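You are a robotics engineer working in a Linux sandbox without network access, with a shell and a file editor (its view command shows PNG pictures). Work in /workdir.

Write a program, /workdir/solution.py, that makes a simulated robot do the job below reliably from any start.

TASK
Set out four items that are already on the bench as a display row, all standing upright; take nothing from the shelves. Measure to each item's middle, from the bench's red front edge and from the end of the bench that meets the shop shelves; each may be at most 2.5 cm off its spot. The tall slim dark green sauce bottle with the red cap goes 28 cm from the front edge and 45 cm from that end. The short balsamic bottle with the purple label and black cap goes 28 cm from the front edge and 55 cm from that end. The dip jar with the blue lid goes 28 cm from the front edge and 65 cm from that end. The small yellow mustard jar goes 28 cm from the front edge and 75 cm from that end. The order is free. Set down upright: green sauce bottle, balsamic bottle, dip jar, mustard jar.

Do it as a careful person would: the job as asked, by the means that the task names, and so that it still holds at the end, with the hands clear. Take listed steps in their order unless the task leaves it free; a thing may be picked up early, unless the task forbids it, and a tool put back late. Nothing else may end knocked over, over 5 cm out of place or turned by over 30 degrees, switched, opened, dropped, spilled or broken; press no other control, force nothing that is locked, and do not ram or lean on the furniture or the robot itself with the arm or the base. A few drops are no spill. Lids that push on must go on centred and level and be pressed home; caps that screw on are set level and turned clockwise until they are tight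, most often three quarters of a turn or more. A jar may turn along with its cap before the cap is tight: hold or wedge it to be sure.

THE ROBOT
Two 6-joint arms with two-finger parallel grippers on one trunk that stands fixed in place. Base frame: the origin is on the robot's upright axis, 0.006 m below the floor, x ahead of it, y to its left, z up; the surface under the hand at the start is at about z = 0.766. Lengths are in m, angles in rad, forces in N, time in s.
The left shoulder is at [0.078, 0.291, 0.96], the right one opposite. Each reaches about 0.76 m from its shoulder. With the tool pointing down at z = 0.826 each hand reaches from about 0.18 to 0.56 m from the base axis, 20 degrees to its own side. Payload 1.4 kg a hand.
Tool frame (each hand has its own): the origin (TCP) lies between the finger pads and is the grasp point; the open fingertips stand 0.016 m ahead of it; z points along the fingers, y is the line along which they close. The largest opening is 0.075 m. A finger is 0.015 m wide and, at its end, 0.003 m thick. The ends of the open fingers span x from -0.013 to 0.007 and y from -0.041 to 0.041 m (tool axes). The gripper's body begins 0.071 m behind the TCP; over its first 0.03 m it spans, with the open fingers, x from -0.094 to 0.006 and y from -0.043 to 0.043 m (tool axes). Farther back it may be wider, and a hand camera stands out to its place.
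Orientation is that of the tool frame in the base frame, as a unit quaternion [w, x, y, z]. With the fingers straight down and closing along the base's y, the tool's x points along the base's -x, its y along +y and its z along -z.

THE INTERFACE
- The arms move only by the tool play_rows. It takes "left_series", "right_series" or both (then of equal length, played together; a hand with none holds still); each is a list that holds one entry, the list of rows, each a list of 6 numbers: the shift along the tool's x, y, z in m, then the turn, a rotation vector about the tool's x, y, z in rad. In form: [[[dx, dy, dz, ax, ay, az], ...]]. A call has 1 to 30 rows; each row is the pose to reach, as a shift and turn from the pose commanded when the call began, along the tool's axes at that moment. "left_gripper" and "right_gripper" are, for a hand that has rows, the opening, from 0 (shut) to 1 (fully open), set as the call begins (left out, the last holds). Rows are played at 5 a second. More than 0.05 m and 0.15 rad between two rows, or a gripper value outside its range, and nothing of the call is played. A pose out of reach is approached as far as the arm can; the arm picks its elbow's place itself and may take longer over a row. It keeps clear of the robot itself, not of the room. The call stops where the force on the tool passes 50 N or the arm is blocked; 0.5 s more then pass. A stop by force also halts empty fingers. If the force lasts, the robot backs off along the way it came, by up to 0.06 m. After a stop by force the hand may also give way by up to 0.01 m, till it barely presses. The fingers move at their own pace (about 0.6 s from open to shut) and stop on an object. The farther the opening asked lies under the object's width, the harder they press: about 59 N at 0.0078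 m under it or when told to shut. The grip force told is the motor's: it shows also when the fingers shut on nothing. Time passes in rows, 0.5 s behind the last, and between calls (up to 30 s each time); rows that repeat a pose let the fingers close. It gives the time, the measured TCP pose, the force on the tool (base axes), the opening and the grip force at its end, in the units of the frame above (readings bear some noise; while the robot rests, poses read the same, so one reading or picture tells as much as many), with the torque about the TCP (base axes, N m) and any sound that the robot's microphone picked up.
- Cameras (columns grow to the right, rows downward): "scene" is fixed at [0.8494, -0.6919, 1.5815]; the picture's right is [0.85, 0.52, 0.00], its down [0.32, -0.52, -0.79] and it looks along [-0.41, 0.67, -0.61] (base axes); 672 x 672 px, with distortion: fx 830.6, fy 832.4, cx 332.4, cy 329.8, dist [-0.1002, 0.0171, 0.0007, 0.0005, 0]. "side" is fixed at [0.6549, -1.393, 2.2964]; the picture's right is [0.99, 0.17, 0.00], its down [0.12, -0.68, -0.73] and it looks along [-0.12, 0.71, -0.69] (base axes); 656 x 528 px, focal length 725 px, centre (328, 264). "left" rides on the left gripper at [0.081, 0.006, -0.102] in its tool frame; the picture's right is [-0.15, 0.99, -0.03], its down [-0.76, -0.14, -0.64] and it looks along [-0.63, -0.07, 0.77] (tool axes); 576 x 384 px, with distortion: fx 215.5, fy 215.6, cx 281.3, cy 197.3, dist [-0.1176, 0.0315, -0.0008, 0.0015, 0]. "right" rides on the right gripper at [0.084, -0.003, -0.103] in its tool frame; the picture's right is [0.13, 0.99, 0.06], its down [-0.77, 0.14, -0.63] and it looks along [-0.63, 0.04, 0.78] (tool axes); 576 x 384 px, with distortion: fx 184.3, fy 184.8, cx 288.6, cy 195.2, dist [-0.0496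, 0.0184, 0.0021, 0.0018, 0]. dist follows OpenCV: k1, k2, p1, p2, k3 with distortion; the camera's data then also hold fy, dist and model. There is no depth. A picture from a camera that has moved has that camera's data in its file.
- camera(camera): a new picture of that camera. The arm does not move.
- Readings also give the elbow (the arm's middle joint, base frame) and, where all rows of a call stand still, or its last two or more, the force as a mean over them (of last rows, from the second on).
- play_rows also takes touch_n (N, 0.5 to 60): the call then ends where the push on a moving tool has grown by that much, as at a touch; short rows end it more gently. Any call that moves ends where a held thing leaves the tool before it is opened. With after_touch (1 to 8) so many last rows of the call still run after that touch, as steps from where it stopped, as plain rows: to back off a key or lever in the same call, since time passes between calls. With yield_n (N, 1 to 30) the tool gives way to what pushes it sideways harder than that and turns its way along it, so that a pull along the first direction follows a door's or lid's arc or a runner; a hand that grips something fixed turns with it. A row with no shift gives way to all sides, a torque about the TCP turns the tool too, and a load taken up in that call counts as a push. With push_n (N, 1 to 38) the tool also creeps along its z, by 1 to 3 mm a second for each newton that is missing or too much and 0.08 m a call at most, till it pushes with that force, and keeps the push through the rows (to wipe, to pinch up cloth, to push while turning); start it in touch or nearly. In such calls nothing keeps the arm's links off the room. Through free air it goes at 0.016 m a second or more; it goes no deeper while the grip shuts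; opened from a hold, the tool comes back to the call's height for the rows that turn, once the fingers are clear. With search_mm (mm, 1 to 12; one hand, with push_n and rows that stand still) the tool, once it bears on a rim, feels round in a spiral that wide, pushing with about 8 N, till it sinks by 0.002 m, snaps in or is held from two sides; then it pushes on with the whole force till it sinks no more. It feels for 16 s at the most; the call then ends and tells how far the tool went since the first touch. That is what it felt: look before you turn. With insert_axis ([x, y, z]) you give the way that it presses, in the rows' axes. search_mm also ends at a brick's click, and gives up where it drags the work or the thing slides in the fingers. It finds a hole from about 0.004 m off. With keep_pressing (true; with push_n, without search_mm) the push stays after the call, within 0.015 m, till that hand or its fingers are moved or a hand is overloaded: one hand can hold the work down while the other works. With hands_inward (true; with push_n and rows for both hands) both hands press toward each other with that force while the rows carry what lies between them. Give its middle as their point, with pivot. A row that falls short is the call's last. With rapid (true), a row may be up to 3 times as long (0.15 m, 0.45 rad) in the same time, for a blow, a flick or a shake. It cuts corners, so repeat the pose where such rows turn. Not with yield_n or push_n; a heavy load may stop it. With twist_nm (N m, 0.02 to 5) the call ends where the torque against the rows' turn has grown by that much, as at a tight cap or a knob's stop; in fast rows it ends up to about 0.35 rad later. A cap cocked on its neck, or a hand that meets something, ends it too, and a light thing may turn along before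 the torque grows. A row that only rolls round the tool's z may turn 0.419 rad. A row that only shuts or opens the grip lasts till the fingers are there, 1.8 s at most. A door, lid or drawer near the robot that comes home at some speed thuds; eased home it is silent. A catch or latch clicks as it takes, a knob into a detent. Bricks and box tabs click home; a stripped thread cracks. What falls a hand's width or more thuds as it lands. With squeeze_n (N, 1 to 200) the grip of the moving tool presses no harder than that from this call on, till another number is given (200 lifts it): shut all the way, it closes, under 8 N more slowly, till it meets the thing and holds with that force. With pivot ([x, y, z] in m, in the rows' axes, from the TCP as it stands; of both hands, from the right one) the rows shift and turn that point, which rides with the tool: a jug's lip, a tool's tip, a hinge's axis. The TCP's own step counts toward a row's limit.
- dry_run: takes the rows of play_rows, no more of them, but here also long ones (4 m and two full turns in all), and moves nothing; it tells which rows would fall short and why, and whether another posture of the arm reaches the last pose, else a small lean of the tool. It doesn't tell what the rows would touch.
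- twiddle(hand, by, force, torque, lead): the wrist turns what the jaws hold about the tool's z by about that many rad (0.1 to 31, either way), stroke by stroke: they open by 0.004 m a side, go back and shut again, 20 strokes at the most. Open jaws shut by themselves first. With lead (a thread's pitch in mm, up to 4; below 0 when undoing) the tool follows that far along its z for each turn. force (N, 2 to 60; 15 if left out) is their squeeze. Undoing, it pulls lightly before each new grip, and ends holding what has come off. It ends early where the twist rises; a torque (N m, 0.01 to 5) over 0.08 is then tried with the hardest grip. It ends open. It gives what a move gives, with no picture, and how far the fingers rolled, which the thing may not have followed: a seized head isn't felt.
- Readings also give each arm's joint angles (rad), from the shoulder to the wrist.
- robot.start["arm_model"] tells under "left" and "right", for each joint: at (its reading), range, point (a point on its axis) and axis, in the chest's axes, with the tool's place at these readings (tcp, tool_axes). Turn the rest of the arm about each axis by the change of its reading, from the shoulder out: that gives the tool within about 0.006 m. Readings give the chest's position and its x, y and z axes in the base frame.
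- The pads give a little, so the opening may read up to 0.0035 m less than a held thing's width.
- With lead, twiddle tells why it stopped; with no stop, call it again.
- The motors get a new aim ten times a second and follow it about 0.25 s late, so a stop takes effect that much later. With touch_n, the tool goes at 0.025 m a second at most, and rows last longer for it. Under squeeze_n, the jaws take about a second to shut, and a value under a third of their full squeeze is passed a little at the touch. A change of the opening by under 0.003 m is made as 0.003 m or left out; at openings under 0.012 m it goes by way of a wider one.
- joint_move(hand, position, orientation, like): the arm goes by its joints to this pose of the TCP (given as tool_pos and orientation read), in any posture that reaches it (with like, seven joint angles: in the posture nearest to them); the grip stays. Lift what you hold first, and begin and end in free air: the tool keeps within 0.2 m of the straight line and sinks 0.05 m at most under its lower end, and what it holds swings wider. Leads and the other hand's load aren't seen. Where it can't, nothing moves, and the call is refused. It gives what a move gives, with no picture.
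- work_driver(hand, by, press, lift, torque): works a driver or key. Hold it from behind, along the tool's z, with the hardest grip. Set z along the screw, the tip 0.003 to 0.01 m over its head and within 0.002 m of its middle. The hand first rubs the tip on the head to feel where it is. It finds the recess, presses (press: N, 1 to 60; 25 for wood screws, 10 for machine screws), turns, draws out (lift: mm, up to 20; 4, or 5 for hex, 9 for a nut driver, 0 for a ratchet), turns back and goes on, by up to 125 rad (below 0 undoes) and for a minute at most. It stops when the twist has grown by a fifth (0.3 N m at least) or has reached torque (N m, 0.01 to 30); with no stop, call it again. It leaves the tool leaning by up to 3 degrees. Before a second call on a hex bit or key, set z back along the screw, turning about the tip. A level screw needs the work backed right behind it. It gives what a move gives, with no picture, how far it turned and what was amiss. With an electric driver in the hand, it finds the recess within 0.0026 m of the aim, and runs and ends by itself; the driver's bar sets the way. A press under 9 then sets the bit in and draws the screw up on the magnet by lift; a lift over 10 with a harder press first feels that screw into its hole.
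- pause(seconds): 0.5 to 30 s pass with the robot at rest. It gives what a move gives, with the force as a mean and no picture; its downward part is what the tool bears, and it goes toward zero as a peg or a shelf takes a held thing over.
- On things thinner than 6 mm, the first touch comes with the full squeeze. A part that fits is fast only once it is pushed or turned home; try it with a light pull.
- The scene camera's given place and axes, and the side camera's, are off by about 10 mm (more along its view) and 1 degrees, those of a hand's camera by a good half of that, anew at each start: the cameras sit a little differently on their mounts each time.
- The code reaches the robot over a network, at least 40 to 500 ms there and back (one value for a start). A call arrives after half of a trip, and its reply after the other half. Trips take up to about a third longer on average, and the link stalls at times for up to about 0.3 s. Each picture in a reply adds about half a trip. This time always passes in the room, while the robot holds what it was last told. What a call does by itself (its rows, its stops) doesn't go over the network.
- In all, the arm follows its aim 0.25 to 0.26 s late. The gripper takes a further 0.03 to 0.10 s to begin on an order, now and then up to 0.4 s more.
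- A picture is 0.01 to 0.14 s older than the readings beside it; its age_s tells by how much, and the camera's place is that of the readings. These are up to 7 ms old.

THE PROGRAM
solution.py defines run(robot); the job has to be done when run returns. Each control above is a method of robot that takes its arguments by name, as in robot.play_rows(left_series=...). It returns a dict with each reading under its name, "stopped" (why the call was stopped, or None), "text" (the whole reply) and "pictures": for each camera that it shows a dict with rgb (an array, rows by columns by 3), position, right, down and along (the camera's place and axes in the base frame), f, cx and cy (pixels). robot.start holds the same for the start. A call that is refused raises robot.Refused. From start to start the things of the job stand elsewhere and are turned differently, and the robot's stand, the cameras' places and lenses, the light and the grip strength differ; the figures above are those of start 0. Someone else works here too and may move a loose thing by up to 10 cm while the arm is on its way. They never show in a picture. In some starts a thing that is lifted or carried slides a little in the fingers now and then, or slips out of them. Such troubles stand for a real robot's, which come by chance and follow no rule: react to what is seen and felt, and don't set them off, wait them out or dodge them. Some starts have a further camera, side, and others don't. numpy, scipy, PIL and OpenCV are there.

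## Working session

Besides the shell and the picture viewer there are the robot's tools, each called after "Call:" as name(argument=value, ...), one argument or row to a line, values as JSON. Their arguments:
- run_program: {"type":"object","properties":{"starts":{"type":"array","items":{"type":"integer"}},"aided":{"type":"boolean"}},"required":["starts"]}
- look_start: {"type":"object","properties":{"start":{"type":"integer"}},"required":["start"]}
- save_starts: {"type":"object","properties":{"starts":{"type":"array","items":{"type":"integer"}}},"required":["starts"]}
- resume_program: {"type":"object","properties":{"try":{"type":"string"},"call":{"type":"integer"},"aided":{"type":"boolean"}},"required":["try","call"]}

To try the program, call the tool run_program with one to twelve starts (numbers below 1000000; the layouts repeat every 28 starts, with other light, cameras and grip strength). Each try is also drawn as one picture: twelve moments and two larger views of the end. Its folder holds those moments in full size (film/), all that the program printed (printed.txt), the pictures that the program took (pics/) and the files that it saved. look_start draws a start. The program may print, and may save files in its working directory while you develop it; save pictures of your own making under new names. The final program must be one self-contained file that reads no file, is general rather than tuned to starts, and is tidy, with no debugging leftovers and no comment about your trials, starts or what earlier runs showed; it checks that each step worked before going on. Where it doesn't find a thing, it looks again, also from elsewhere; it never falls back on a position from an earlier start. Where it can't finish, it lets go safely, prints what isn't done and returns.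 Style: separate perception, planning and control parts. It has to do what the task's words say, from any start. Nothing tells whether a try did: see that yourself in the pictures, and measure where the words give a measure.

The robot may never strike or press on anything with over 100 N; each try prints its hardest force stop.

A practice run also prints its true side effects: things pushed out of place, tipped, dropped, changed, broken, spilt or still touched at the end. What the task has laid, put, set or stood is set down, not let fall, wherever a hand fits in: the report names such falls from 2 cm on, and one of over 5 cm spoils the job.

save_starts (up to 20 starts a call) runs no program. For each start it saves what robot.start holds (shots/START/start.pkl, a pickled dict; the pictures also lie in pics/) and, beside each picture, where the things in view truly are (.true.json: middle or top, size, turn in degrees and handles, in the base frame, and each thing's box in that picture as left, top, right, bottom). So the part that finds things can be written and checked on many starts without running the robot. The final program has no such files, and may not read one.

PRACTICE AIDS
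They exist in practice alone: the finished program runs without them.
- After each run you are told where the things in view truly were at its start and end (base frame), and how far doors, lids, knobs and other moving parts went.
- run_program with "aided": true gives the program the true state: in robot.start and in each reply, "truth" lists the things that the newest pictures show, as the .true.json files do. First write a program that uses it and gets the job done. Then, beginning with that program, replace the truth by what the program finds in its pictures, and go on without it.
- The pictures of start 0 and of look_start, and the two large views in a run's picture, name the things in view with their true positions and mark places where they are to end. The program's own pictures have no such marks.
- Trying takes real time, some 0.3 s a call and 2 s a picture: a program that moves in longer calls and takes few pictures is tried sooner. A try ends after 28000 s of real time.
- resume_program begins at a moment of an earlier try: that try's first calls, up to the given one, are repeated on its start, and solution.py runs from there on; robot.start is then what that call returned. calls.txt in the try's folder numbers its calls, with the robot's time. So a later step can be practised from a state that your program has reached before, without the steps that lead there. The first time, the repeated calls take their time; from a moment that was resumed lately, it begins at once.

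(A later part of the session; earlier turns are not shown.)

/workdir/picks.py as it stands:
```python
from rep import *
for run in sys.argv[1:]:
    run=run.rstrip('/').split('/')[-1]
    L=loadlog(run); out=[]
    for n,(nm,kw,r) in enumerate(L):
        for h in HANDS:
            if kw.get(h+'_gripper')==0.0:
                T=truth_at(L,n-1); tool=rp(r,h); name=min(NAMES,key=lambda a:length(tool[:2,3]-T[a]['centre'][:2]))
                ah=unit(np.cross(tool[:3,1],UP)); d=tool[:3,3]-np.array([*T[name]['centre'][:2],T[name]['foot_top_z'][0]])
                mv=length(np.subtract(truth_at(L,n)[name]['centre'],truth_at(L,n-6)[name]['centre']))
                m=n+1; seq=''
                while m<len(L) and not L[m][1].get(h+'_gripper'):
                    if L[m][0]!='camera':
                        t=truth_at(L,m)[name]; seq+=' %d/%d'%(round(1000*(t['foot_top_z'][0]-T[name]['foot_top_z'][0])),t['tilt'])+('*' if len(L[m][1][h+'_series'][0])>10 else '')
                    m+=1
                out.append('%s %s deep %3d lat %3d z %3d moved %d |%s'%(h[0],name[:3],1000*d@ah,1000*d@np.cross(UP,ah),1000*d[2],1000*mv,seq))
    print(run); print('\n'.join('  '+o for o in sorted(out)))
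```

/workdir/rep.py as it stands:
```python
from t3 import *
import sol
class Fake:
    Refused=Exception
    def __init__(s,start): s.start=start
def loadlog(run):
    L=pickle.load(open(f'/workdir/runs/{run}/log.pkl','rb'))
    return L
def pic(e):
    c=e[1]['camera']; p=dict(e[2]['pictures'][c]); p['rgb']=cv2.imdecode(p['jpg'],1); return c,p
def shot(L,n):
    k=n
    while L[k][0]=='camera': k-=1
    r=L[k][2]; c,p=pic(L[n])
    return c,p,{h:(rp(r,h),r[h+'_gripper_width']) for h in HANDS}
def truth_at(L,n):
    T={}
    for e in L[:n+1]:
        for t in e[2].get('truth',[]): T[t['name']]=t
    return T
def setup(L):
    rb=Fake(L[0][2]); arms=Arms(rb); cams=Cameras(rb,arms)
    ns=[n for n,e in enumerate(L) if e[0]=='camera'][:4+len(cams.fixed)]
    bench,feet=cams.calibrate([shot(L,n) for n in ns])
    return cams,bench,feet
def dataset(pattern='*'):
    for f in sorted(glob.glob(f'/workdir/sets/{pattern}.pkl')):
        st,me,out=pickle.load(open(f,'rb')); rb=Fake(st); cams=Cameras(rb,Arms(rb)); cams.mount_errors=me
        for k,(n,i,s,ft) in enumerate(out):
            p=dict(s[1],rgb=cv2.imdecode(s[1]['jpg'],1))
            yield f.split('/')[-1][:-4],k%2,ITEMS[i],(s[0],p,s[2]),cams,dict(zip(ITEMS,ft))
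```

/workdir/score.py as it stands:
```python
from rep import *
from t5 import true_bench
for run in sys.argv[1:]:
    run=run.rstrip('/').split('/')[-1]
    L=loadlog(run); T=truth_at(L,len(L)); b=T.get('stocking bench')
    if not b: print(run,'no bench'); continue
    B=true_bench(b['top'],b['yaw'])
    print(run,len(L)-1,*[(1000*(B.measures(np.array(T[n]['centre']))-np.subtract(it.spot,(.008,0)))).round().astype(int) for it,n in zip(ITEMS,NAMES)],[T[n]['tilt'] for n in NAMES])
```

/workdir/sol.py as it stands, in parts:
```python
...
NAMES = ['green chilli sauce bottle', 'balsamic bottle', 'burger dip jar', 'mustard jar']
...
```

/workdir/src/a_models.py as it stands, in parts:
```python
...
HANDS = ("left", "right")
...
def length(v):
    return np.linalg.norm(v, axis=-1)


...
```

Call:
run_program(
  starts=[14,15,16,17,18,19,20,21],
  aided=true,
)

```text
start 14: the program ran to its end; ended at 210 s after 127 calls; force stops 0; side effects: none; picture: runs/009_start14/film.png
truly, at the start (base frame, m): green chilli sauce bottle middle [0.382, 0.202, 0.862], turned -20.0 degrees; stocking bench top [0.762, -0.014, 0.765], turned -83.0 degrees; balsamic bottle middle [0.353, 0.341, 0.831], turned 4.0 degrees; burger dip jar middle [0.454, -0.093, 0.815], turned -68.0 degrees; mustard jar middle [0.405, 0.047, 0.806], turned -108.0 degrees; green chilli sauce cap middle [0.382, 0.202, 0.953], turned -20.0 degrees; balsamic cap middle [0.353, 0.341, 0.89], turned 4.0 degrees; mustard lid middle [0.405, 0.047, 0.845], turned -108.0 degrees; burger dip lid middle [0.454, -0.093, 0.859], turned -68.0 degrees; tasting dish middle [0.571, -0.208, 0.78], turned -81.0 degrees; top drawer middle [0.518, 0.455, 0.661], slid to 0.0 (shut 0.0, open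 0.645); rubber stamp middle [0.684, -0.005, 0.804], turned -85.0 degrees
truly, at the end (base frame, m): green chilli sauce bottle middle [0.486, 0.301, 0.862], turned 56.0 degrees; stocking bench top [0.762, -0.014, 0.765], turned -83.0 degrees; balsamic bottle middle [0.497, 0.202, 0.831], turned 3.0 degrees; burger dip jar middle [0.497, 0.098, 0.815], turned -39.0 degrees; mustard jar middle [0.509, 0.009, 0.806], turned -91.0 degrees; green chilli sauce cap middle [0.486, 0.301, 0.953], turned 56.0 degrees; balsamic cap middle [0.497, 0.202, 0.89], turned 3.0 degrees; tasting dish middle [0.545, -0.363, 0.78], turned -128.0 degrees; tasting dish middle [0.571, -0.208, 0.78], turned -81.0 degrees; sponge middle [0.61, -0.47, 0.781]; stock card middle [0.433, -0.673, 0.765], turned -83.0 degrees; top drawer middle [0.518, 0.455, 0.661], slid to 0.0 (shut 0.0, open 0.645); burger dip lid middle [0.497, 0.098, 0.859], turned -39.0 degrees
truly, parts that move: top drawer slides from 0 (shut) to 645 (open) mm: 0 at the start, 0 to 0 on the way, 0 at the end; power switch slides from 0 (shut) to 10 (open) mm: 10 at the start, 10 to 10 on the way, 10 at the end; print key slides from 0 (shut) to 3 (open) mm: -0 at the start, -0 to -0 on the way, -0 at the end; clear key slides from 0 (shut) to 3 (open) mm: -0 at the start, -0 to -0 on the way, -0 at the end; check scale tare button slides from 0 (shut) to 2 (open) mm: -0 at the start, -0 to -0 on the way, -0 at the end; second drawer slides from 0 (shut) to 645 (open) mm: 0 at the start, 0 to 0 on the way, 0 at the end
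Done: the green sauce bottle stands 0.9 cm from its spot.
Done: the balsamic bottle stands 0.9 cm from its spot.
Done: the dip jar stands 0.7 cm from its spot.
Done: the mustard jar stands 0.4 cm from its spot.

start 15: the program ran to its end; ended at 300 s after 158 calls; force stops 0; side effects: none; picture: runs/009_start15/film.png
truly, at the start (base frame, m): green chilli sauce bottle middle [0.412, 0.154, 0.849], turned 173.0 degrees; balsamic bottle middle [0.406, 0.25, 0.818], turned 86.0 degrees; burger dip jar middle [0.448, -0.12, 0.802], turned 34.0 degrees; mustard jar middle [0.439, -0.007, 0.793], turned -52.0 degrees; balsamic cap middle [0.406, 0.25, 0.877], turned 86.0 degrees; green chilli sauce cap middle [0.412, 0.154, 0.94], turned 173.0 degrees; mustard lid middle [0.439, -0.007, 0.832], turned -52.0 degrees; burger dip lid middle [0.448, -0.12, 0.846], turned 34.0 degrees; top drawer middle [0.578, 0.41, 0.648], slid to 0.0 (shut 0.0, open 0.645)
truly, at the end (base frame, m): green chilli sauce bottle middle [0.536, 0.247, 0.849], turned -170.0 degrees; stocking bench top [0.811, -0.065, 0.752], turned -85.0 degrees; balsamic bottle middle [0.549, 0.157, 0.818], turned 48.0 degrees; burger dip jar middle [0.551, 0.048, 0.802], turned 71.0 degrees; mustard jar middle [0.566, -0.05, 0.793], turned -56.0 degrees; green chilli sauce cap middle [0.536, 0.247, 0.94], turned -170.0 degrees; tasting dish middle [0.579, -0.311, 0.767], turned -85.0 degrees; balsamic cap middle [0.549, 0.157, 0.877], turned 48.0 degrees; tasting dish middle [0.618, -0.406, 0.767], turned -112.0 degrees
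truly, parts that move: top drawer slides from 0 (shut) to 645 (open) mm: 0 at the start, 0 to 0 on the way, 0 at the end; print key slides from 0 (shut) to 3 (open) mm: -0 at the start, -0 to -0 on the way, -0 at the end; power switch slides from 0 (shut) to 10 (open) mm: 10 at the start, 10 to 10 on the way, 10 at the end; clear key slides from 0 (shut) to 3 (open) mm: -0 at the start, -0 to -0 on the way, -0 at the end; left stock cupboard door turns from 0 (shut) to 108 (open) degrees: 0 at the start, 0 to 0 on the way, 0 at the end; label printer hood turns from 0 (shut) to 100 (open) degrees: -0 at the start, -0 to -0 on the way, -0 at the end; second drawer slides from 0 (shut) to 645 (open) mm: 0 at the start, 0 to 0 on the way, 0 at the end
Done: the green sauce bottle stands 1.0 cm from its spot.
Done: the balsamic bottle stands 0.5 cm from its spot.
Done: the dip jar stands 1.1 cm from its spot.
Done: the mustard jar stands 1.1 cm from its spot.

start 16: the program ran to its end; ended at 343 s after 203 calls; force stops 0; side effects: none; picture: runs/009_start16/film.png
truly, at the start (base frame, m): green chilli sauce bottle middle [0.386, 0.064, 0.855], turned -25.0 degrees; stocking bench top [0.803, -0.089, 0.758], turned -86.0 degrees; balsamic bottle middle [0.36, 0.301, 0.824], turned -129.0 degrees; burger dip jar middle [0.444, -0.137, 0.808], turned -30.0 degrees; mustard jar middle [0.423, 0.007, 0.799], turned 102.0 degrees; balsamic cap middle [0.36, 0.301, 0.883], turned -129.0 degrees; green chilli sauce cap middle [0.386, 0.064, 0.946], turned -25.0 degrees; mustard lid middle [0.423, 0.007, 0.838], turned 102.0 degrees; burger dip lid middle [0.444, -0.137, 0.852], turned -30.0 degrees; tasting dish middle [0.584, -0.259, 0.773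], turned -26.0 degrees; top drawer middle [0.581, 0.391, 0.654], slid to 0.0 (shut 0.0, open 0.645)
truly, at the end (base frame, m): green chilli sauce bottle middle [0.53, 0.23, 0.855], turned 13.0 degrees; stocking bench top [0.803, -0.089, 0.758], turned -86.0 degrees; balsamic bottle middle [0.549, 0.132, 0.824], turned -97.0 degrees; burger dip jar middle [0.546, 0.024, 0.808], turned 4.0 degrees; mustard jar middle [0.553, -0.055, 0.799], turned 137.0 degrees; green chilli sauce cap middle [0.53, 0.23, 0.946], turned 13.0 degrees; tasting dish middle [0.584, -0.396, 0.773], turned -74.0 degrees; tasting dish middle [0.584, -0.259, 0.773], turned -26.0 degrees; mustard lid middle [0.553, -0.055, 0.838], turned 137.0 degrees
truly, parts that move: top drawer slides from 0 (shut) to 645 (open) mm: 0 at the start, 0 to 0 on the way, 0 at the end; second drawer slides from 0 (shut) to 645 (open) mm: 0 at the start, 0 to 0 on the way, 0 at the end; power switch slides from 0 (shut) to 10 (open) mm: 10 at the start, 10 to 10 on the way, 10 at the end; print key slides from 0 (shut) to 3 (open) mm: -0 at the start, -0 to -0 on the way, -0 at the end; clear key slides from 0 (shut) to 3 (open) mm: -0 at the start, -0 to -0 on the way, -0 at the end; label printer hood turns from 0 (shut) to 100 (open) degrees: -0 at the start, -0 to -0 on the way, -0 at the end; left stock cupboard door turns from 0 (shut) to 108 (open) degrees: 0 at the start, 0 to 0 on the way, 0 at the end
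Looking again, since something seems to have moved.
Done: the green sauce bottle stands 0.9 cm from its spot.
Done: the balsamic bottle stands 1.2 cm from its spot.
Done: the dip jar stands 1.6 cm from its spot.
Done: the mustard jar stands 0.5 cm from its spot.

start 17: the program ran to its end; ended at 242 s after 148 calls; force stops 0; side effects: none; picture: runs/009_start17/film.png
truly, at the start (base frame, m): green chilli sauce bottle middle [0.347, 0.01, 0.856], turned -107.0 degrees; stocking bench top [0.729, -0.17, 0.759], turned -89.0 degrees; balsamic bottle middle [0.353, 0.168, 0.826], turned -62.0 degrees; burger dip jar middle [0.364, -0.183, 0.809], turned -177.0 degrees; mustard jar middle [0.379, -0.087, 0.801], turned 168.0 degrees; balsamic cap middle [0.353, 0.168, 0.885], turned -62.0 degrees; green chilli sauce cap middle [0.347, 0.01, 0.947], turned -107.0 degrees; mustard lid middle [0.379, -0.087, 0.839], turned 168.0 degrees; burger dip lid middle [0.364, -0.183, 0.854], turned -177.0 degrees; rubber stamp middle [0.634, -0.124, 0.798], turned -93.0 degrees; ink pad middle [0.615, -0.254, 0.767], turned -95.0 degrees; tasting dish middle [0.474, -0.386, 0.774], turned -106.0 degrees; power switch middle [0.708, 0.064, 0.798], slid to 0.01 (shut 0.0, open 0.01); yellow sale label middle [0.748, 0.291, 0.861], turned -51.0 degrees; salsa lid middle [0.748, 0.291, 0.853], turned -41.0 degrees; print key middle [0.743, 0.045, 0.843], slid to -0.0 (shut 0.0, open 0.003)
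truly, at the end (base frame, m): green chilli sauce bottle middle [0.476, 0.165, 0.856], turned -69.0 degrees; stocking bench top [0.729, -0.17, 0.759], turned -89.0 degrees; balsamic bottle middle [0.49, 0.067, 0.826], turned -44.0 degrees; burger dip jar middle [0.484, -0.033, 0.809], turned -159.0 degrees; mustard jar middle [0.483, -0.121, 0.801], turned 135.0 degrees; tasting dish middle [0.474, -0.386, 0.774], turned -106.0 degrees; green chilli sauce cap middle [0.476, 0.165, 0.947], turned -69.0 degrees; mustard lid middle [0.483, -0.121, 0.839], turned 136.0 degrees; tasting dish middle [0.518, -0.5, 0.774], turned -70.0 degrees; burger dip lid middle [0.484, -0.033, 0.854], turned -159.0 degrees; ink pad middle [0.615, -0.254, 0.767], turned -95.0 degrees; sponge middle [0.532, -0.609, 0.775]
truly, parts that move: power switch slides from 0 (shut) to 10 (open) mm: 10 at the start, 10 to 10 on the way, 10 at the end; print key slides from 0 (shut) to 3 (open) mm: -0 at the start, -0 to -0 on the way, -0 at the end; second drawer slides from 0 (shut) to 645 (open) mm: 0 at the start, 0 to 0 on the way, 0 at the end; clear key slides from 0 (shut) to 3 (open) mm: -0 at the start, -0 to -0 on the way, -0 at the end; label printer hood turns from 0 (shut) to 100 (open) degrees: -0 at the start, -0 to -0 on the way, -0 at the end
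Looking again, since the left hand fell short (stopped in row 9 (left hand): the held thing left the tool; the commanded pose is now the measured one).
Done: the green sauce bottle stands 0.8 cm from its spot.
Done: the balsamic bottle stands 1.4 cm from its spot.
Done: the dip jar stands 0.9 cm from its spot.
Done: the mustard jar stands 0.5 cm from its spot.

start 18: the program ran to its end; ended at 300 s after 190 calls; force stops 0; side effects: none; picture: runs/009_start18/film.png
truly, at the start (base frame, m): green chilli sauce bottle middle [0.39, 0.084, 0.861], turned 68.0 degrees; stocking bench top [0.785, -0.167, 0.764], turned -91.0 degrees; balsamic bottle middle [0.389, 0.172, 0.831], turned -124.0 degrees; burger dip jar middle [0.465, -0.203, 0.814], turned -39.0 degrees; mustard jar middle [0.452, -0.044, 0.806], turned -100.0 degrees; green chilli sauce cap middle [0.39, 0.084, 0.952], turned 68.0 degrees; balsamic cap middle [0.389, 0.172, 0.89], turned -124.0 degrees; mustard lid middle [0.452, -0.044, 0.844], turned -100.0 degrees; burger dip lid middle [0.465, -0.203, 0.859], turned -39.0 degrees; rubber stamp middle [0.666, -0.075, 0.803], turned -94.0 degrees; tasting dish middle [0.528, -0.361, 0.779], turned -70.0 degrees; ink pad middle [0.707, -0.249, 0.772], turned -97.0 degrees
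truly, at the end (base frame, m): green chilli sauce bottle middle [0.548, 0.183, 0.861], turned 42.0 degrees; stocking bench top [0.785, -0.167, 0.764], turned -91.0 degrees; balsamic bottle middle [0.546, 0.097, 0.831], turned -130.0 degrees; burger dip jar middle [0.543, -0.009, 0.814], turned -60.0 degrees; mustard jar middle [0.534, -0.115, 0.806], turned -119.0 degrees; tasting dish middle [0.528, -0.361, 0.779], turned -70.0 degrees; green chilli sauce cap middle [0.548, 0.183, 0.952], turned 42.0 degrees; mustard lid middle [0.534, -0.115, 0.844], turned -119.0 degrees; tasting dish middle [0.589, -0.494, 0.779], turned -103.0 degrees
truly, parts that move: power switch slides from 0 (shut) to 10 (open) mm: 10 at the start, 10 to 10 on the way, 10 at the end; top drawer slides from 0 (shut) to 645 (open) mm: 0 at the start, 0 to 0 on the way, 0 at the end; print key slides from 0 (shut) to 3 (open) mm: -0 at the start, -0 to -0 on the way, -0 at the end; clear key slides from 0 (shut) to 3 (open) mm: -0 at the start, -0 to -0 on the way, -0 at the end; second drawer slides from 0 (shut) to 645 (open) mm: 0 at the start, 0 to 0 on the way, 0 at the end; left stock cupboard door turns from 0 (shut) to 108 (open) degrees: 0 at the start, 0 to 0 on the way, 0 at the end; label printer hood turns from 0 (shut) to 100 (open) degrees: -0 at the start, -0 to -0 on the way, -0 at the end
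Done: the green sauce bottle stands 0.6 cm from its spot.
Done: the balsamic bottle stands 1.1 cm from its spot.
Done: the dip jar stands 0.3 cm from its spot.
Done: the mustard jar stands 0.8 cm from its spot.

start 19: the program ran to its end; ended at 329 s after 212 calls; force stops 0; side effects: none; picture: runs/009_start19/film.png
truly, at the start (base frame, m): green chilli sauce bottle middle [0.377, 0.112, 0.862], turned -178.0 degrees; stocking bench top [0.755, -0.152, 0.765], turned -94.0 degrees; balsamic bottle middle [0.417, 0.168, 0.832], turned -154.0 degrees; burger dip jar middle [0.381, -0.165, 0.815], turned 137.0 degrees; mustard jar middle [0.354, -0.049, 0.807], turned 17.0 degrees; green chilli sauce cap middle [0.377, 0.112, 0.953], turned -178.0 degrees; balsamic cap middle [0.417, 0.168, 0.891], turned -154.0 degrees; burger dip lid middle [0.381, -0.165, 0.86], turned 137.0 degrees; mustard lid middle [0.354, -0.049, 0.845], turned 17.0 degrees; tasting dish middle [0.526, -0.322, 0.78], turned -113.0 degrees; rubber stamp middle [0.64, -0.098, 0.804], turned -132.0 degrees; ink pad middle [0.671, -0.254, 0.773], turned -90.0 degrees
truly, at the end (base frame, m): green chilli sauce bottle middle [0.548, 0.212, 0.862], turned -137.0 degrees; stocking bench top [0.755, -0.152, 0.765], turned -94.0 degrees; balsamic bottle middle [0.533, 0.127, 0.832], turned -156.0 degrees; burger dip jar middle [0.527, 0.014, 0.815], turned 157.0 degrees; mustard jar middle [0.526, -0.08, 0.807], turned 0.0 degrees; tasting dish middle [0.526, -0.322, 0.78], turned -113.0 degrees; green chilli sauce cap middle [0.548, 0.212, 0.953], turned -137.0 degrees; tasting dish middle [0.546, -0.473, 0.78], turned -71.0 degrees; sponge middle [0.517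, -0.569, 0.781]; mustard lid middle [0.526, -0.08, 0.845], turned 0.0 degrees; balsamic cap middle [0.533, 0.127, 0.891], turned -156.0 degrees
truly, parts that move: power switch slides from 0 (shut) to 10 (open) mm: 10 at the start, 10 to 10 on the way, 10 at the end; print key slides from 0 (shut) to 3 (open) mm: -0 at the start, -0 to -0 on the way, -0 at the end; clear key slides from 0 (shut) to 3 (open) mm: -0 at the start, -0 to -0 on the way, -0 at the end; top drawer slides from 0 (shut) to 645 (open) mm: 0 at the start, 0 to 0 on the way, 0 at the end; second drawer slides from 0 (shut) to 645 (open) mm: 0 at the start, 0 to 0 on the way, 0 at the end; label printer hood turns from 0 (shut) to 100 (open) degrees: -0 at the start, -0 to -0 on the way, -0 at the end; left stock cupboard door turns from 0 (shut) to 108 (open) degrees: 0 at the start, 0 to 0 on the way, 0 at the end
Done: the green sauce bottle stands 1.1 cm from its spot.
Done: the balsamic bottle stands 1.2 cm from its spot.
Done: the dip jar stands 0.6 cm from its spot.
Done: the mustard jar stands 1.2 cm from its spot.

start 20: the program ran to its end; ended at 211 s after 123 calls; force stops 0; side effects: none; picture: runs/009_start20/film.png
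truly, at the start (base frame, m): green chilli sauce bottle middle [0.331, 0.037, 0.867], turned 12.0 degrees; stocking bench top [0.705, -0.235, 0.77], turned -97.0 degrees; balsamic bottle middle [0.37, 0.149, 0.836], turned -169.0 degrees; burger dip jar middle [0.313, -0.205, 0.82], turned 73.0 degrees; mustard jar middle [0.337, -0.089, 0.811], turned 68.0 degrees; green chilli sauce cap middle [0.331, 0.037, 0.958], turned 12.0 degrees; balsamic cap middle [0.37, 0.149, 0.895], turned -169.0 degrees; burger dip lid middle [0.313, -0.205, 0.864], turned 73.0 degrees; mustard lid middle [0.337, -0.089, 0.85], turned 68.0 degrees; tasting dish middle [0.461, -0.366, 0.785], turned -117.0 degrees; rubber stamp middle [0.61, -0.153, 0.809], turned -66.0 degrees; ink pad middle [0.609, -0.329, 0.778], turned -77.0 degrees; power switch middle [0.716, 0.0, 0.809], slid to 0.01 (shut 0.0, open 0.01)
truly, at the end (base frame, m): green chilli sauce bottle middle [0.507, 0.133, 0.867], turned 56.0 degrees; stocking bench top [0.705, -0.235, 0.77], turned -97.0 degrees; balsamic bottle middle [0.499, 0.036, 0.836], turned 176.0 degrees; burger dip jar middle [0.482, -0.066, 0.82], turned 59.0 degrees; mustard jar middle [0.475, -0.155, 0.811], turned 60.0 degrees; tasting dish middle [0.461, -0.366, 0.785], turned -117.0 degrees; mustard lid middle [0.475, -0.155, 0.85], turned 60.0 degrees; tasting dish middle [0.44, -0.535, 0.785], turned -38.0 degrees; burger dip lid middle [0.482, -0.066, 0.864], turned 59.0 degrees; green chilli sauce cap middle [0.507, 0.133, 0.958], turned 56.0 degrees; ink pad middle [0.609, -0.329, 0.778], turned -77.0 degrees; sponge middle [0.451, -0.643, 0.786]
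truly, parts that move: power switch slides from 0 (shut) to 10 (open) mm: 10 at the start, 10 to 10 on the way, 10 at the end; left stock cupboard door turns from 0 (shut) to 108 (open) degrees: 0 at the start, 0 to 0 on the way, 0 at the end; clear key slides from 0 (shut) to 3 (open) mm: -0 at the start, -0 to -0 on the way, -0 at the end; print key slides from 0 (shut) to 3 (open) mm: -0 at the start, -0 to -0 on the way, -0 at the end; top drawer slides from 0 (shut) to 645 (open) mm: 0 at the start, 0 to 0 on the way, 0 at the end; label printer hood turns from 0 (shut) to 100 (open) degrees: -0 at the start, -0 to -0 on the way, -0 at the end
Done: the green sauce bottle stands 0.7 cm from its spot.
Done: the balsamic bottle stands 1.0 cm from its spot.
Done: the dip jar stands 0.7 cm from its spot.
Done: the mustard jar stands 1.0 cm from its spot.

start 21: the program ran to its end; ended at 391 s after 190 calls; force stops 0; side effects: none; picture: runs/009_start21/film.png
truly, at the start (base frame, m): green chilli sauce bottle middle [0.369, 0.033, 0.86], turned 91.0 degrees; stocking bench top [0.737, -0.195, 0.763], turned -93.0 degrees; balsamic bottle middle [0.35, 0.163, 0.83], turned -110.0 degrees; burger dip jar middle [0.386, -0.189, 0.813], turned -69.0 degrees; mustard jar middle [0.347, -0.102, 0.805], turned -18.0 degrees; balsamic cap middle [0.35, 0.163, 0.889], turned -110.0 degrees; green chilli sauce cap middle [0.369, 0.033, 0.951], turned 91.0 degrees; mustard lid middle [0.347, -0.102, 0.843], turned -18.0 degrees; burger dip lid middle [0.386, -0.189, 0.858], turned -69.0 degrees; tasting dish middle [0.501, -0.359, 0.778], turned -106.0 degrees; rubber stamp middle [0.67, -0.113, 0.802], turned -90.0 degrees; ink pad middle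 [0.639, -0.301, 0.771], turned -48.0 degrees; tasting dish middle [0.457, -0.493, 0.778], turned -131.0 degrees
truly, at the end (base frame, m): green chilli sauce bottle middle [0.52, 0.165, 0.86], turned 68.0 degrees; stocking bench top [0.737, -0.195, 0.763], turned -93.0 degrees; balsamic bottle middle [0.507, 0.074, 0.83], turned -128.0 degrees; burger dip jar middle [0.5, -0.038, 0.813], turned -50.0 degrees; mustard jar middle [0.501, -0.146, 0.805], turned -60.0 degrees; tasting dish middle [0.501, -0.359, 0.778], turned -106.0 degrees; tasting dish middle [0.457, -0.493, 0.778], turned -131.0 degrees; mustard lid middle [0.501, -0.146, 0.843], turned -60.0 degrees; green chilli sauce cap middle [0.52, 0.165, 0.951], turned 68.0 degrees; burger dip lid middle [0.5, -0.038, 0.858], turned -50.0 degrees; sponge middle [0.508, -0.617, 0.78]; ink pad middle [0.639, -0.301, 0.771], turned -48.0 degrees
truly, parts that move: clear key slides from 0 (shut) to 3 (open) mm: -0 at the start, -0 to -0 on the way, -0 at the end; power switch slides from 0 (shut) to 10 (open) mm: 10 at the start, 10 to 10 on the way, 10 at the end; print key slides from 0 (shut) to 3 (open) mm: -0 at the start, -0 to -0 on the way, -0 at the end; top drawer slides from 0 (shut) to 645 (open) mm: 0 at the start, 0 to 0 on the way, 0 at the end; second drawer slides from 0 (shut) to 645 (open) mm: 0 at the start, 0 to 0 on the way, 0 at the end; label printer hood turns from 0 (shut) to 100 (open) degrees: -0 at the start, -0 to -0 on the way, -0 at the end; left stock cupboard door turns from 0 (shut) to 108 (open) degrees: 0 at the start, 0 to 0 on the way, 0 at the end
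Done: the green sauce bottle stands 0.8 cm from its spot.
Done: the balsamic bottle stands 1.0 cm from its spot.
Done: the dip jar stands 0.3 cm from its spot.
Done: the mustard jar stands 1.2 cm from its spot.
```

```bash
cd /workdir && python score.py runs/009*; python picks.py runs/009*
```

```text
009_start14 127 [10  1] [9 0] [-4  4] [-3 -7] [0, 0, 0, 0]
009_start15 158 [-1 12] [4 3] [-4 12] [ 3 11] [0, 0, 0, 0]
009_start16 203 [-5 10] [8 9] [-3 16] [-2 -4] [0, 0, 0, 0]
009_start17 148 [-2  8] [11  6] [3 6] [ 0 -6] [0, 0, 0, 0]
009_start18 190 [2 1] [  2 -13] [ 1 -7] [-6 -1] [0, 0, 0, 0]
009_start19 212 [14 -2] [  5 -16] [ 6 -3] [12 -9] [0, 0, 0, 0]
009_start20 123 [4 6] [8 3] [4 6] [ 7 -4] [0, 0, 0, 0]
009_start21 190 [10 -1] [  2 -10] [1 3] [ 7 10] [0, 0, 0, 0]
009_start14
  l bal deep  11 lat  -2 z 111 moved 2 | 0/2 8/3 10/3 16/2* 5/2 0/0 0/1
  l gre deep   0 lat  -1 z 114 moved 0 | -1/2 -1/5 5/6 9/6 19/4* 0/4 0/2
  r bur deep   8 lat   7 z  75 moved 1 | 0/1 -1/3 10/3 15/2* -1/1 0/1 0/1
  r mus deep  13 lat  13 z  56 moved 1 | 0/0 -1/3 1/4 11/4 28/2* 14/2 0/0 0/1
009_start15
  l bal deep   2 lat   3 z  81 moved 4 | 0/2 4/4 11/4 17/3* 5/3 0/0 0/1
  l bal deep   7 lat   1 z  88 moved 3 | 0/1 -1/3 3/4 11/4 25/3 11/3 0/1 0/0
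  l bur deep   9 lat  -8 z  72 moved 0 | -1/2 0/4 6/4 6/5 26/2* 13/2 0/1 0/0
  l gre deep   1 lat  -4 z 122 moved 1 | -1/2 -1/5 5/6 9/6 14/5* -1/3 0/1
  l mus deep  10 lat  -9 z  50 moved 2 | 0/1 -1/3 2/5 10/4 19/4* 1/4 0/1 0/1
009_start16
  l bal deep   0 lat   1 z  74 moved 0 | 0/1 -1/3 2/5 9/4 13/4 -1/3 -1/2
  l bal deep   2 lat  -3 z  79 moved 2 | -1/2 9/3 12/3* -1/3 -1/3
  l gre deep   2 lat   3 z 104 moved 1 | 0/2 -1/4 1/6 10/6 15/5* -1/4 -1/1
  r bur deep   9 lat   6 z  74 moved 0 | 0/0 0/3 10/3 19/3* -1/3 -1/1
  r bur deep  12 lat   4 z  72 moved 3 | 0/0 0/0
  r mus deep  12 lat  11 z  56 moved 1 | 0/1 -1/3 4/4 10/4 27/3* 13/3 -1/3 -1/2
009_start17
  l bal deep   0 lat   0 z  80 moved 0 | 0/2 5/4 10/4 0/1* 0/1 0/2
  l bal deep   2 lat   0 z  77 moved 1 | 0/2 3/4 10/4 11/1* 0/0 -1/4
  l gre deep   2 lat   1 z 112 moved 0 | 0/2 -1/4 1/6 8/6 15/5* -1/3 0/1
  r bur deep   4 lat   2 z  65 moved 0 | -1/2 7/3 10/2* 0/2 0/1
  r mus deep   8 lat   6 z  46 moved 2 | -1/2 4/4 10/3 -1/2* 0/1 0/1
009_start18
  l gre deep   2 lat  -4 z 132 moved 1 | 0/1 -1/3 -1/5 1/7 10/7 25/6* 0/6 0/1 0/2
  l mus deep  13 lat -13 z  59 moved 2 | 0/1 -1/3 6/3 8/3 18/4* -1/3 0/2 0/1
  r bal deep   4 lat   4 z  79 moved 1 | 0/1 0/2 -1/4 -1/6 5/6 9/6 20/5 0/4* 0/1
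  r bal deep  10 lat   9 z  92 moved 1 | 0/1 0/2 0/4 5/5 10/5 30/3* 1/5 0/1 0/1
  r bur deep   6 lat   2 z  68 moved 1 | 0/0 0/3 9/3 20/2* 8/2 0/1 0/1
  r gre deep   0 lat   8 z 123 moved 4 | 0/0 0/2 -1/4 -1/6 10/6 14/5* 0/2* 0/2
009_start19
  l gre deep   0 lat  -4 z 124 moved 0 | 0/1 -1/3 -1/5 1/6 9/6 8/7 0/2* 0/2
  l gre deep   7 lat  -7 z 192 moved 1 | 0/2 -1/5 8/5 13/5* -1/3 0/1
  r bal deep   9 lat   6 z  83 moved 1 | 0/1 0/2 -1/4 -1/5 3/6 7/6 17/6 -1/3* 0/2
  r bal deep   9 lat  11 z  93 moved 2 | 0/2 0/3 5/4 7/4 18/3* 0/2 0/1
  r bur deep   3 lat   5 z  72 moved 1 | 0/1 8/3 11/3* 3/3 0/0 0/0
  r mus deep   6 lat   3 z  55 moved 0 | 0/0 0/2 -1/5 6/5 13/5 -1/2 0/2
  r mus deep  12 lat  12 z  51 moved 3 | 0/2 3/4 9/4 16/3* 5/3 0/1 0/1
009_start20
  l bal deep  -3 lat   6 z  65 moved 0 | -1/2 2/4 8/4 11/4* -1/4 -1/1 -1/1
  l gre deep   3 lat  14 z  95 moved 2 | -1/2 -1/4 0/6 8/6 3/4* -1/3 -1/4
  r bur deep   1 lat  -2 z  60 moved 1 | -1/2 10/2 8/2* -1/2 0/1
  r mus deep   7 lat  -2 z  40 moved 1 | -1/2 1/5 8/4 14/3* -1/3 -1/1
009_start21
  l gre deep   7 lat   7 z  90 moved 4 | 0/1 0/3 -1/6 6/6 18/5* -1/4 0/3 -1/3
  l mus deep  -2 lat  11 z  27 moved 3 | 0/0 0/2 0/3 0/5 -1/6 5/7 23/4* 0/4 -1/3 -1/3
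  l mus deep  -4 lat  19 z  30 moved 4 | 0/1 -1/3 -1/5 8/5 15/3* 0/3 -1/3 -1/3
  r bal deep   7 lat  11 z  95 moved 1 | 0/1 0/3 3/4 11/4 31/2* 19/2 0/2 0/1
  r bur deep   7 lat   2 z  72 moved 2 | 0/2 6/3 11/3 18/2* 13/2 0/2 0/1
  r gre deep   2 lat   9 z 127 moved 0 | 0/1 -1/3 0/5 9/5 13/4* -1/3 0/1
```

```bash
cd /workdir && grep -n "moved?\|PRINT\|state\|plan" runs/009_start16/trace.txt | cut -c1-330; echo; grep -n -B14 -A14 "moved?" runs/009_start16/trace.txt | cut -c1-250
```

```text
14:state [0.234 0.673 0.754] 3.880 [0.389 0.062] [0.363 0.3  ] [ 0.446 -0.139] [0.425 0.005] bench [0.113 0.619] [0.103 0.381] [0.156 0.824] [0.146 0.679]
15:plan balsamic bottle 0.012 3.477 ('left', np.float64(45.0), np.float64(0.08281774900609143), array([-40.035, -29.311, -18.588]), array([0.103, 0.381, 0.188, 0.468, 0.272, 0.555]))
61:state [0.234 0.673 0.754] 3.880 [0.389 0.062] [0.553 0.125] [ 0.446 -0.139] [0.426 0.005] bench [0.113 0.62 ] [0.281 0.568] [0.156 0.824] [0.146 0.679]
62:plan balsamic bottle 0.012 0.320 ('left', np.float64(45.0), np.float64(0.08281774900609143), array([-29.547, -24.067, -18.588]), array([0.281, 0.568, 0.276, 0.562, 0.272, 0.555]))
115:state [0.234 0.673 0.754] 3.880 [0.389 0.062] [0.552 0.13 ] [ 0.446 -0.139] [0.426 0.005] bench [0.113 0.62 ] [0.281 0.563] [0.156 0.824] [0.146 0.679]
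116:plan green sauce bottle 0.012 2.934 ('left', np.float64(65.0), np.float64(0.11521767435606865), array([-45.851,  -9.486,  -7.498]), array([0.113, 0.62 , 0.238, 0.46 , 0.272, 0.455]))
178:state [0.234 0.673 0.754] 3.880 [0.534 0.228] [0.552 0.13 ] [ 0.446 -0.139] [0.425 0.005] bench [0.269 0.464] [0.281 0.563] [0.156 0.824] [0.146 0.679]
179:plan dip jar 0.012 2.922 ('right', np.float64(35.0), np.float64(0.06646921191630917), array([22.643, 60.806, 64.591]), array([0.156, 0.824, 0.254, 0.742, 0.272, 0.655]))
236:state [0.234 0.673 0.754] 3.880 [0.534 0.228] [0.552 0.13 ] [0.547 0.024] [0.425 0.005] bench [0.269 0.464] [0.281 0.563] [0.268 0.669] [0.146 0.679]
237:plan dip jar 0.012 1.716 ('right', np.float64(35.0), np.float64(0.06646921191630917), array([53.639, 59.115, 64.591]), array([0.268, 0.669, 0.27 , 0.662, 0.272, 0.655]))
267:moved? balsamic bottle [-0.019  0.106  0.   ] 0.452 (array([0.19]), array([0.15]))
268:PRINT Looking again, since something seems to have moved.
287:state [0.234 0.673 0.754] 3.880 [0.534 0.228] [0.552 0.13 ] [0.549 0.022] [0.425 0.005] bench [0.269 0.464] [0.281 0.563] [0.27 0.67] [0.146 0.679]
288:plan mustard jar 0.012 4.918 ('right', np.float64(45.0), 0.046, array([39.877, 57.742, 75.608]), array([0.146, 0.679, 0.206, 0.757, 0.272, 0.755]))
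350:state [0.234 0.673 0.754] 3.880 [0.534 0.228] [0.552 0.13 ] [0.549 0.022] [ 0.555 -0.058] bench [0.269 0.464] [0.281 0.563] [0.27 0.67] [0.271 0.751]
351:PRINT Done: the green sauce bottle stands 0.9 cm from its spot.
352:PRINT Done: the balsamic bottle stands 1.2 cm from its spot.
353:PRINT Done: the dip jar stands 1.6 cm from its spot.
354:PRINT Done: the mustard jar stands 0.5 cm from its spot.

253-#144 t 246.800 {} right 3 [0.5333, 0.0165, 0.8708] F [1.8, 1.5, 0.8] w 0.0751 0.1 
254-   moved right left over [-2.892 -0.298 -1.184] [-0.082 -0.046  0.452]
255-#145 t 248.000 {} right 2 [0.5274, 0.0155, 0.8614] F [6.6, 4.4, 1.1] w 0.0751 0.0 
256-   moved right left over [3.008 0.702 8.216] [ 0.52  -0.762  0.12 ]
257-#146 t 249.100 {} right 2 [0.528, 0.0151, 0.8626] F [-2.2, -1.4, -1.2] w 0.0751 0.1 
258-   moved right left over [2.408 1.102 7.016] [ 0.601 -0.759  0.298]
259-#147 t 251.000 {} right 6 [0.5461, 0.0369, 0.8386] F [-5.8, -4.7, 1.0] w 0.0751 0.0 
260-   moved right left over [ 0.608  0.778 -7.483] [-0.217  0.365 -0.169]
261-#148 t 252.100 {} right 2 [0.5481, 0.0376, 0.8308] F [-6.4, -4.8, 0.3] w 0.0751 0.2 
262-   moved right left over [-1.392  0.078  0.317] [-0.15   0.155 -0.102]
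263-#149 t 254.400 {'squeeze_n': 40.0, 'right_gripper': 0.0} right 6 [0.5478, 0.0383, 0.8309] F [-8.77, -6.06, -0.08] w 0.0622 32.4 
264-      TRUE burger dip jar [0.547, 0.024, 0.808] tilt 0 foot 0.758 cap [0.547, 0.024, 0.852]
265-#150 camera scene
266-#151 camera side
267:moved? balsamic bottle [-0.019  0.106  0.   ] 0.452 (array([0.19]), array([0.15]))
268-PRINT Looking again, since something seems to have moved.
269-#152 t 256.800 {} right 3 [0.548, 0.0385, 0.8308] F [0.4, -1.0, 1.4] w 0.0622 32.4 
270-#153 t 258.100 {} right 3 [0.5487, 0.0385, 0.8308] F [10.1, 5.1, 4.9] w 0.0622 32.8 
271-#154 t 259.600 {'squeeze_n': 40.0, 'right_gripper': 0.91} right 3 [0.5478, 0.038, 0.8248] F [0.29, -0.19, 2.21] w 0.068 0.0 
272-#155 t 261.100 {'squeeze_n': 40.0, 'right_gripper': 1.0} right 3 [0.5478, 0.038, 0.8248] F [-0.61, -0.52, 1.86] w 0.0751 0.0 
273-#156 t 263.900 {} right 10 [0.5143, -0.0031, 0.8921] F [5.5, 2.7, 1.2] w 0.0751 0.1 
274-      TRUE burger dip jar [0.546, 0.024, 0.808] tilt 0 foot 0.758 cap [0.546, 0.024, 0.852]
275-way 0.066
276-#157 t 268.000 {} right 17 [0.2714, -0.3565, 1.0215] F [1.2, -0.6, 0.3] w 0.0751 0.0 
277-#158 camera left
278-#159 camera right
279-#160 camera scene
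280-#161 camera side
281-#162 t 273.600 {'left_gripper': 1.0, 'right_gripper': 1.0} left 9 [0.2892, 0.1975, 1.035] F [-3.3, 2.2, -3.7] w 0.0748 0.0 right 9 [0.2868, -0.1157, 1.0316] F [-3.1, -2.7, -3.5] w 0.0751 0.1 
```

```bash
cd /workdir && grep -n -B16 -A26 "left the tool" runs/009_start17/trace.txt | cut -c1-250
```

```text
29-#18 camera left
30-close balsamic bottle score -2.257 colours 0.752 [-1.542 -5.173  2.205]
31-#19 t 28.400 {} left 6 [0.353, 0.1674, 0.8396] F [0.5, -0.2, 2.1] w 0.0751 0.2 
32-   moved left left over [ 0.32  -1.066 -2.015] [0.285 0.038 0.167]
33-#20 t 31.100 {'squeeze_n': 40.0, 'left_gripper': 0.0} left 6 [0.3532, 0.1675, 0.8395] F [-1.57, 0.9, 1.41] w 0.043 38.3 
34-#21 camera scene
35-#22 camera side
36-#23 t 34.000 {} left 3 [0.3451, 0.1694, 0.8407] F [-1.3, 0.2, -4.7] w 0.043 38.5 
37-      TRUE balsamic bottle [0.344, 0.17, 0.826] tilt 2 foot 0.759 cap [0.346, 0.17, 0.885]
38-   moved left left over [ 8.22  -3.066  8.885] [-0.216 -2.071  0.157]
39-#24 t 35.300 {} left 3 [0.3411, 0.1714, 0.8467] F [0.2, 0.4, -6.2] w 0.043 37.9 
40-      TRUE balsamic bottle [0.339, 0.173, 0.832] tilt 4 foot 0.764 cap [0.343, 0.171, 0.891]
41-   moved left left over [12.22  -5.066 13.685] [-1.185 -3.135 -0.099]
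42-#25 t 36.400 {} left 2 [0.3413, 0.1714, 0.8519] F [-0.2, 0.7, -4.7] w 0.043 38.6 
43-      TRUE balsamic bottle [0.34, 0.173, 0.837] tilt 4 foot 0.769 cap [0.343, 0.171, 0.896]
44-   moved left left over [12.02  -5.066 13.285] [-1.232 -2.993 -0.158]
45:#26 t 39.400 {} left 17 [0.4198, 0.1206, 0.8644] F [0.8, 0.6, 0.0] w 0.0214 38.2 STOP stopped in row 9 (left hand): the held thing left the tool; the commanded pose is now the measured one stopped in row 9 (left hand): the held thing left the tool
46-      TRUE balsamic bottle [0.389, 0.146, 0.826] tilt 1 foot 0.759 cap [0.389, 0.147, 0.885]
47-   moved left left over [ 71.521 -54.259   0.785] [-0.013 -0.195 14.045]
48:PRINT Looking again, since the left hand fell short (stopped in row 9 (left hand): the held thing left the tool; the commanded pose is now the measured one).
49-#27 t 40.700 {} left 3 [0.4226, 0.1198, 0.8649] F [-0.3, 0.4, 2.6] w 0.0214 38.7 
50-      TRUE balsamic bottle [0.392, 0.145, 0.826] tilt 1 foot 0.759 cap [0.392, 0.146, 0.885]
51-#28 t 42.000 {} left 3 [0.4271, 0.1174, 0.8656] F [0.5, 1.4, 3.4] w 0.0214 38.4 
52-      TRUE balsamic bottle [0.398, 0.143, 0.826] tilt 2 foot 0.759 cap [0.396, 0.144, 0.885]
53-#29 t 43.400 {'squeeze_n': 40.0, 'left_gripper': 0.37} left 3 [0.4247, 0.1187, 0.8618] F [-0.35, 0.39, 3.16] w 0.0274 0.0 
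54-      TRUE balsamic bottle [0.399, 0.142, 0.826] tilt 0 foot 0.759 cap [0.399, 0.142, 0.885]
55-#30 t 45.100 {'squeeze_n': 40.0, 'left_gripper': 1.0} left 3 [0.4226, 0.1195, 0.86] F [-1.3, 0.92, 2.31] w 0.0749 0.0 
56-#31 t 47.800 {} left 10 [0.3752, 0.1641, 0.9285] F [1.9, -1.4, -0.7] w 0.0749 0.1 
57-way 0.072
58-#32 t 51.100 {} left 13 [0.2706, 0.4474, 1.0222] F [-1.3, -1.6, -1.8] w 0.0749 0.1 
59-#33 camera left
60-#34 camera right
61-#35 camera scene
62-#36 camera side
63-state [0.198 0.623 0.753] 1.020 [0.348 0.01 ] [0.4   0.142] [ 0.366 -0.185] [ 0.381 -0.088] bench [0.139 0.616] [0.193 0.485] [0.153 0.81 ] [0.17  0.714]
64-plan balsamic bottle 0.012 0.973 ('left', np.float64(45.0), np.float64(0.08281774900609143), array([-34.974, -31.694, -28.415]), array([0.193, 0.485, 0.233, 0.52 , 0.272, 0.555]))
65-way 0.064
66-#37 t 58.900 {} left 10 [0.3471, 0.179, 1.0049] F [2.0, 1.3, 2.1] w 0.0749 0.1 
67-   moved left left over [ 0.073 -0.637 -3.318] [ 0.262 -0.028  0.304]
68-#38 camera scene
69-#39 camera side
70-#40 t 62.600 {} left 5 [0.3478, 0.1782, 0.9157] F [-0.3, 0.4, 2.9] w 0.0749 0.0 
71-   moved left left over [-0.627  0.163 -3.66 ] [0.234 0.092 0.148]
72-#41 camera scene
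73-#42 camera side
74-#43 camera left
```

```bash
cd /workdir && cat picks.py && cat score.py && sed -n 1,60p rep.py
```

```text
from rep import *
for run in sys.argv[1:]:
    run=run.rstrip('/').split('/')[-1]
    L=loadlog(run); out=[]
    for n,(nm,kw,r) in enumerate(L):
        for h in HANDS:
            if kw.get(h+'_gripper')==0.0:
                T=truth_at(L,n-1); tool=rp(r,h); name=min(NAMES,key=lambda a:length(tool[:2,3]-T[a]['centre'][:2]))
                ah=unit(np.cross(tool[:3,1],UP)); d=tool[:3,3]-np.array([*T[name]['centre'][:2],T[name]['foot_top_z'][0]])
                mv=length(np.subtract(truth_at(L,n)[name]['centre'],truth_at(L,n-6)[name]['centre']))
                m=n+1; seq=''
                while m<len(L) and not L[m][1].get(h+'_gripper'):
                    if L[m][0]!='camera':
                        t=truth_at(L,m)[name]; seq+=' %d/%d'%(round(1000*(t['foot_top_z'][0]-T[name]['foot_top_z'][0])),t['tilt'])+('*' if len(L[m][1][h+'_series'][0])>10 else '')
                    m+=1
                out.append('%s %s deep %3d lat %3d z %3d moved %d |%s'%(h[0],name[:3],1000*d@ah,1000*d@np.cross(UP,ah),1000*d[2],1000*mv,seq))
    print(run); print('\n'.join('  '+o for o in sorted(out)))
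from rep import *
from t5 import true_bench
for run in sys.argv[1:]:
    run=run.rstrip('/').split('/')[-1]
    L=loadlog(run); T=truth_at(L,len(L)); b=T.get('stocking bench')
    if not b: print(run,'no bench'); continue
    B=true_bench(b['top'],b['yaw'])
    print(run,len(L)-1,*[(1000*(B.measures(np.array(T[n]['centre']))-np.subtract(it.spot,(.008,0)))).round().astype(int) for it,n in zip(ITEMS,NAMES)],[T[n]['tilt'] for n in NAMES])
from t3 import *
import sol
class Fake:
    Refused=Exception
    def __init__(s,start): s.start=start
def loadlog(run):
    L=pickle.load(open(f'/workdir/runs/{run}/log.pkl','rb'))
    return L
def pic(e):
    c=e[1]['camera']; p=dict(e[2]['pictures'][c]); p['rgb']=cv2.imdecode(p['jpg'],1); return c,p
def shot(L,n):
    k=n
    while L[k][0]=='camera': k-=1
    r=L[k][2]; c,p=pic(L[n])
    return c,p,{h:(rp(r,h),r[h+'_gripper_width']) for h in HANDS}
def truth_at(L,n):
    T={}
    for e in L[:n+1]:
        for t in e[2].get('truth',[]): T[t['name']]=t
    return T
def setup(L):
    rb=Fake(L[0][2]); arms=Arms(rb); cams=Cameras(rb,arms)
    ns=[n for n,e in enumerate(L) if e[0]=='camera'][:4+len(cams.fixed)]
    bench,feet=cams.calibrate([shot(L,n) for n in ns])
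    return cams,bench,feet
def dataset(pattern='*'):
    for f in sorted(glob.glob(f'/workdir/sets/{pattern}.pkl')):
        st,me,out=pickle.load(open(f,'rb')); rb=Fake(st); cams=Cameras(rb,Arms(rb)); cams.mount_errors=me
        for k,(n,i,s,ft) in enumerate(out):
            p=dict(s[1],rgb=cv2.imdecode(s[1]['jpg'],1))
            yield f.split('/')[-1][:-4],k%2,ITEMS[i],(s[0],p,s[2]),cams,dict(zip(ITEMS,ft))
```

```bash
cd /workdir && cat > movers.py <<'E'
from rep import *
for run in sys.argv[1:]:
    run=run.rstrip('/').split('/')[-1]
    try: L=loadlog(run)
    except Exception as e: continue
    last={}; held=False
    for n,(nm,kw,r) in enumerate(L):
        for h in HANDS:
            if kw.get(h+'_gripper')==0.0: held=True
        for t in r.get('truth',[]):
            if 'centre' not in t: continue
            if t['name'] in NAMES:
                k=t['name']
                if k in last and not held and length(np.subtract(t['centre'],last[k]))>0.008: print(run,n,k,np.subtract(t['centre'],last[k]))
                last[k]=t['centre']
        for h in HANDS:
            if kw.get(h+'_gripper')==1.0: held=False
E
python movers.py runs/00[5-9]*; ls runs; cat runs/009_start17/printed.txt; head -c 1500 runs/009_start17/calls.txt
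```

```text
006_start0 1 burger dip jar [-0.011 -0.004  0.015]
006_start0 6 burger dip jar [0.122 0.025 0.005]
006_start0 9 burger dip jar [ 0.    -0.001 -0.01 ]
006_start0 10 burger dip jar [ 0.     0.    -0.008]
006_start0 18 burger dip jar [-0.009 -0.003  0.001]
003_start0
004_start14
005_start0
005_start5
006_start0
007_start1
007_start2
007_start3
007_start4
007_start5
007_start6
008_start10
008_start11
008_start12
008_start13
008_start14
008_start7
008_start8
008_start9
009_start14
009_start15
009_start16
009_start17
009_start18
009_start19
009_start20
009_start21
Looking again, since the left hand fell short (stopped in row 9 (left hand): the held thing left the tool; the commanded pose is now the measured one).
Done: the green sauce bottle stands 0.8 cm from its spot.
Done: the balsamic bottle stands 1.4 cm from its spot.
Done: the dip jar stands 0.9 cm from its spot.
Done: the mustard jar stands 0.5 cm from its spot.
1 1.9 s play_rows
2 2.0 s camera
3 2.3 s camera
4 4.9 s play_rows
5 5.0 s camera
6 5.3 s camera
7 5.6 s camera
8 5.8 s camera
9 10.5 s play_rows
10 15.3 s play_rows
11 15.5 s camera
12 15.8 s camera
13 19.1 s play_rows
14 19.3 s camera
15 19.6 s camera
16 21.4 s camera
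17 24.7 s play_rows
18 24.9 s camera
19 28.4 s play_rows
20 31.1 s play_rows
21 31.2 s camera
22 31.5 s camera
23 34.0 s play_rows
24 35.3 s play_rows
25 36.4 s play_rows
26 39.4 s play_rows
27 40.7 s play_rows
28 42.0 s play_rows
29 43.4 s play_rows
30 45.1 s play_rows
31 47.8 s play_rows
32 51.1 s play_rows
33 51.3 s camera
34 51.6 s camera
35 51.9 s camera
36 52.1 s camera
37 58.9 s play_rows
38 59.1 s camera
39 59.3 s camera
40 62.6 s play_rows
41 62.8 s camera
42 63.0 s camera
43 64.8 s camera
44 68.3 s play_rows
45 68.5 s camera
46 72.1 s play_rows
47 73.2 s play_rows
48 75.9 s play_rows
49 76.1 s camera
50 76.3 s camera
51 78.9 s play_rows
52 80.2 s play_rows
53 81.5 s play_rows
54 84.8 s play_rows
55 86.6 s play_rows
56 88.5 s play_rows
57 91.0 s play_rows
58 92.5 s play_rows
59 95.2 s play_rows
60 98.9 s play_rows
61 99.1 s camera
62 99.4 s camera
63 99.7 s camera
64 99.9 s camera
65 106.8 s play_rows
66 107.0 s camera
67 107.3 s camera
68 110.8 s play_rows
69 111.0 s camera
70 111.2 s camera
71 113.1 s camera
72 117.0 s play_rows
73 117.1 s camera
74 120.3 s play_rows
75 122.2 s play_rows
76 124.9 s play_rows
77 125.1 s camera
78 125.3 s camera
79 127.8 s play_rows
80 129.1 s play_rows
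81 130.6 s play
```

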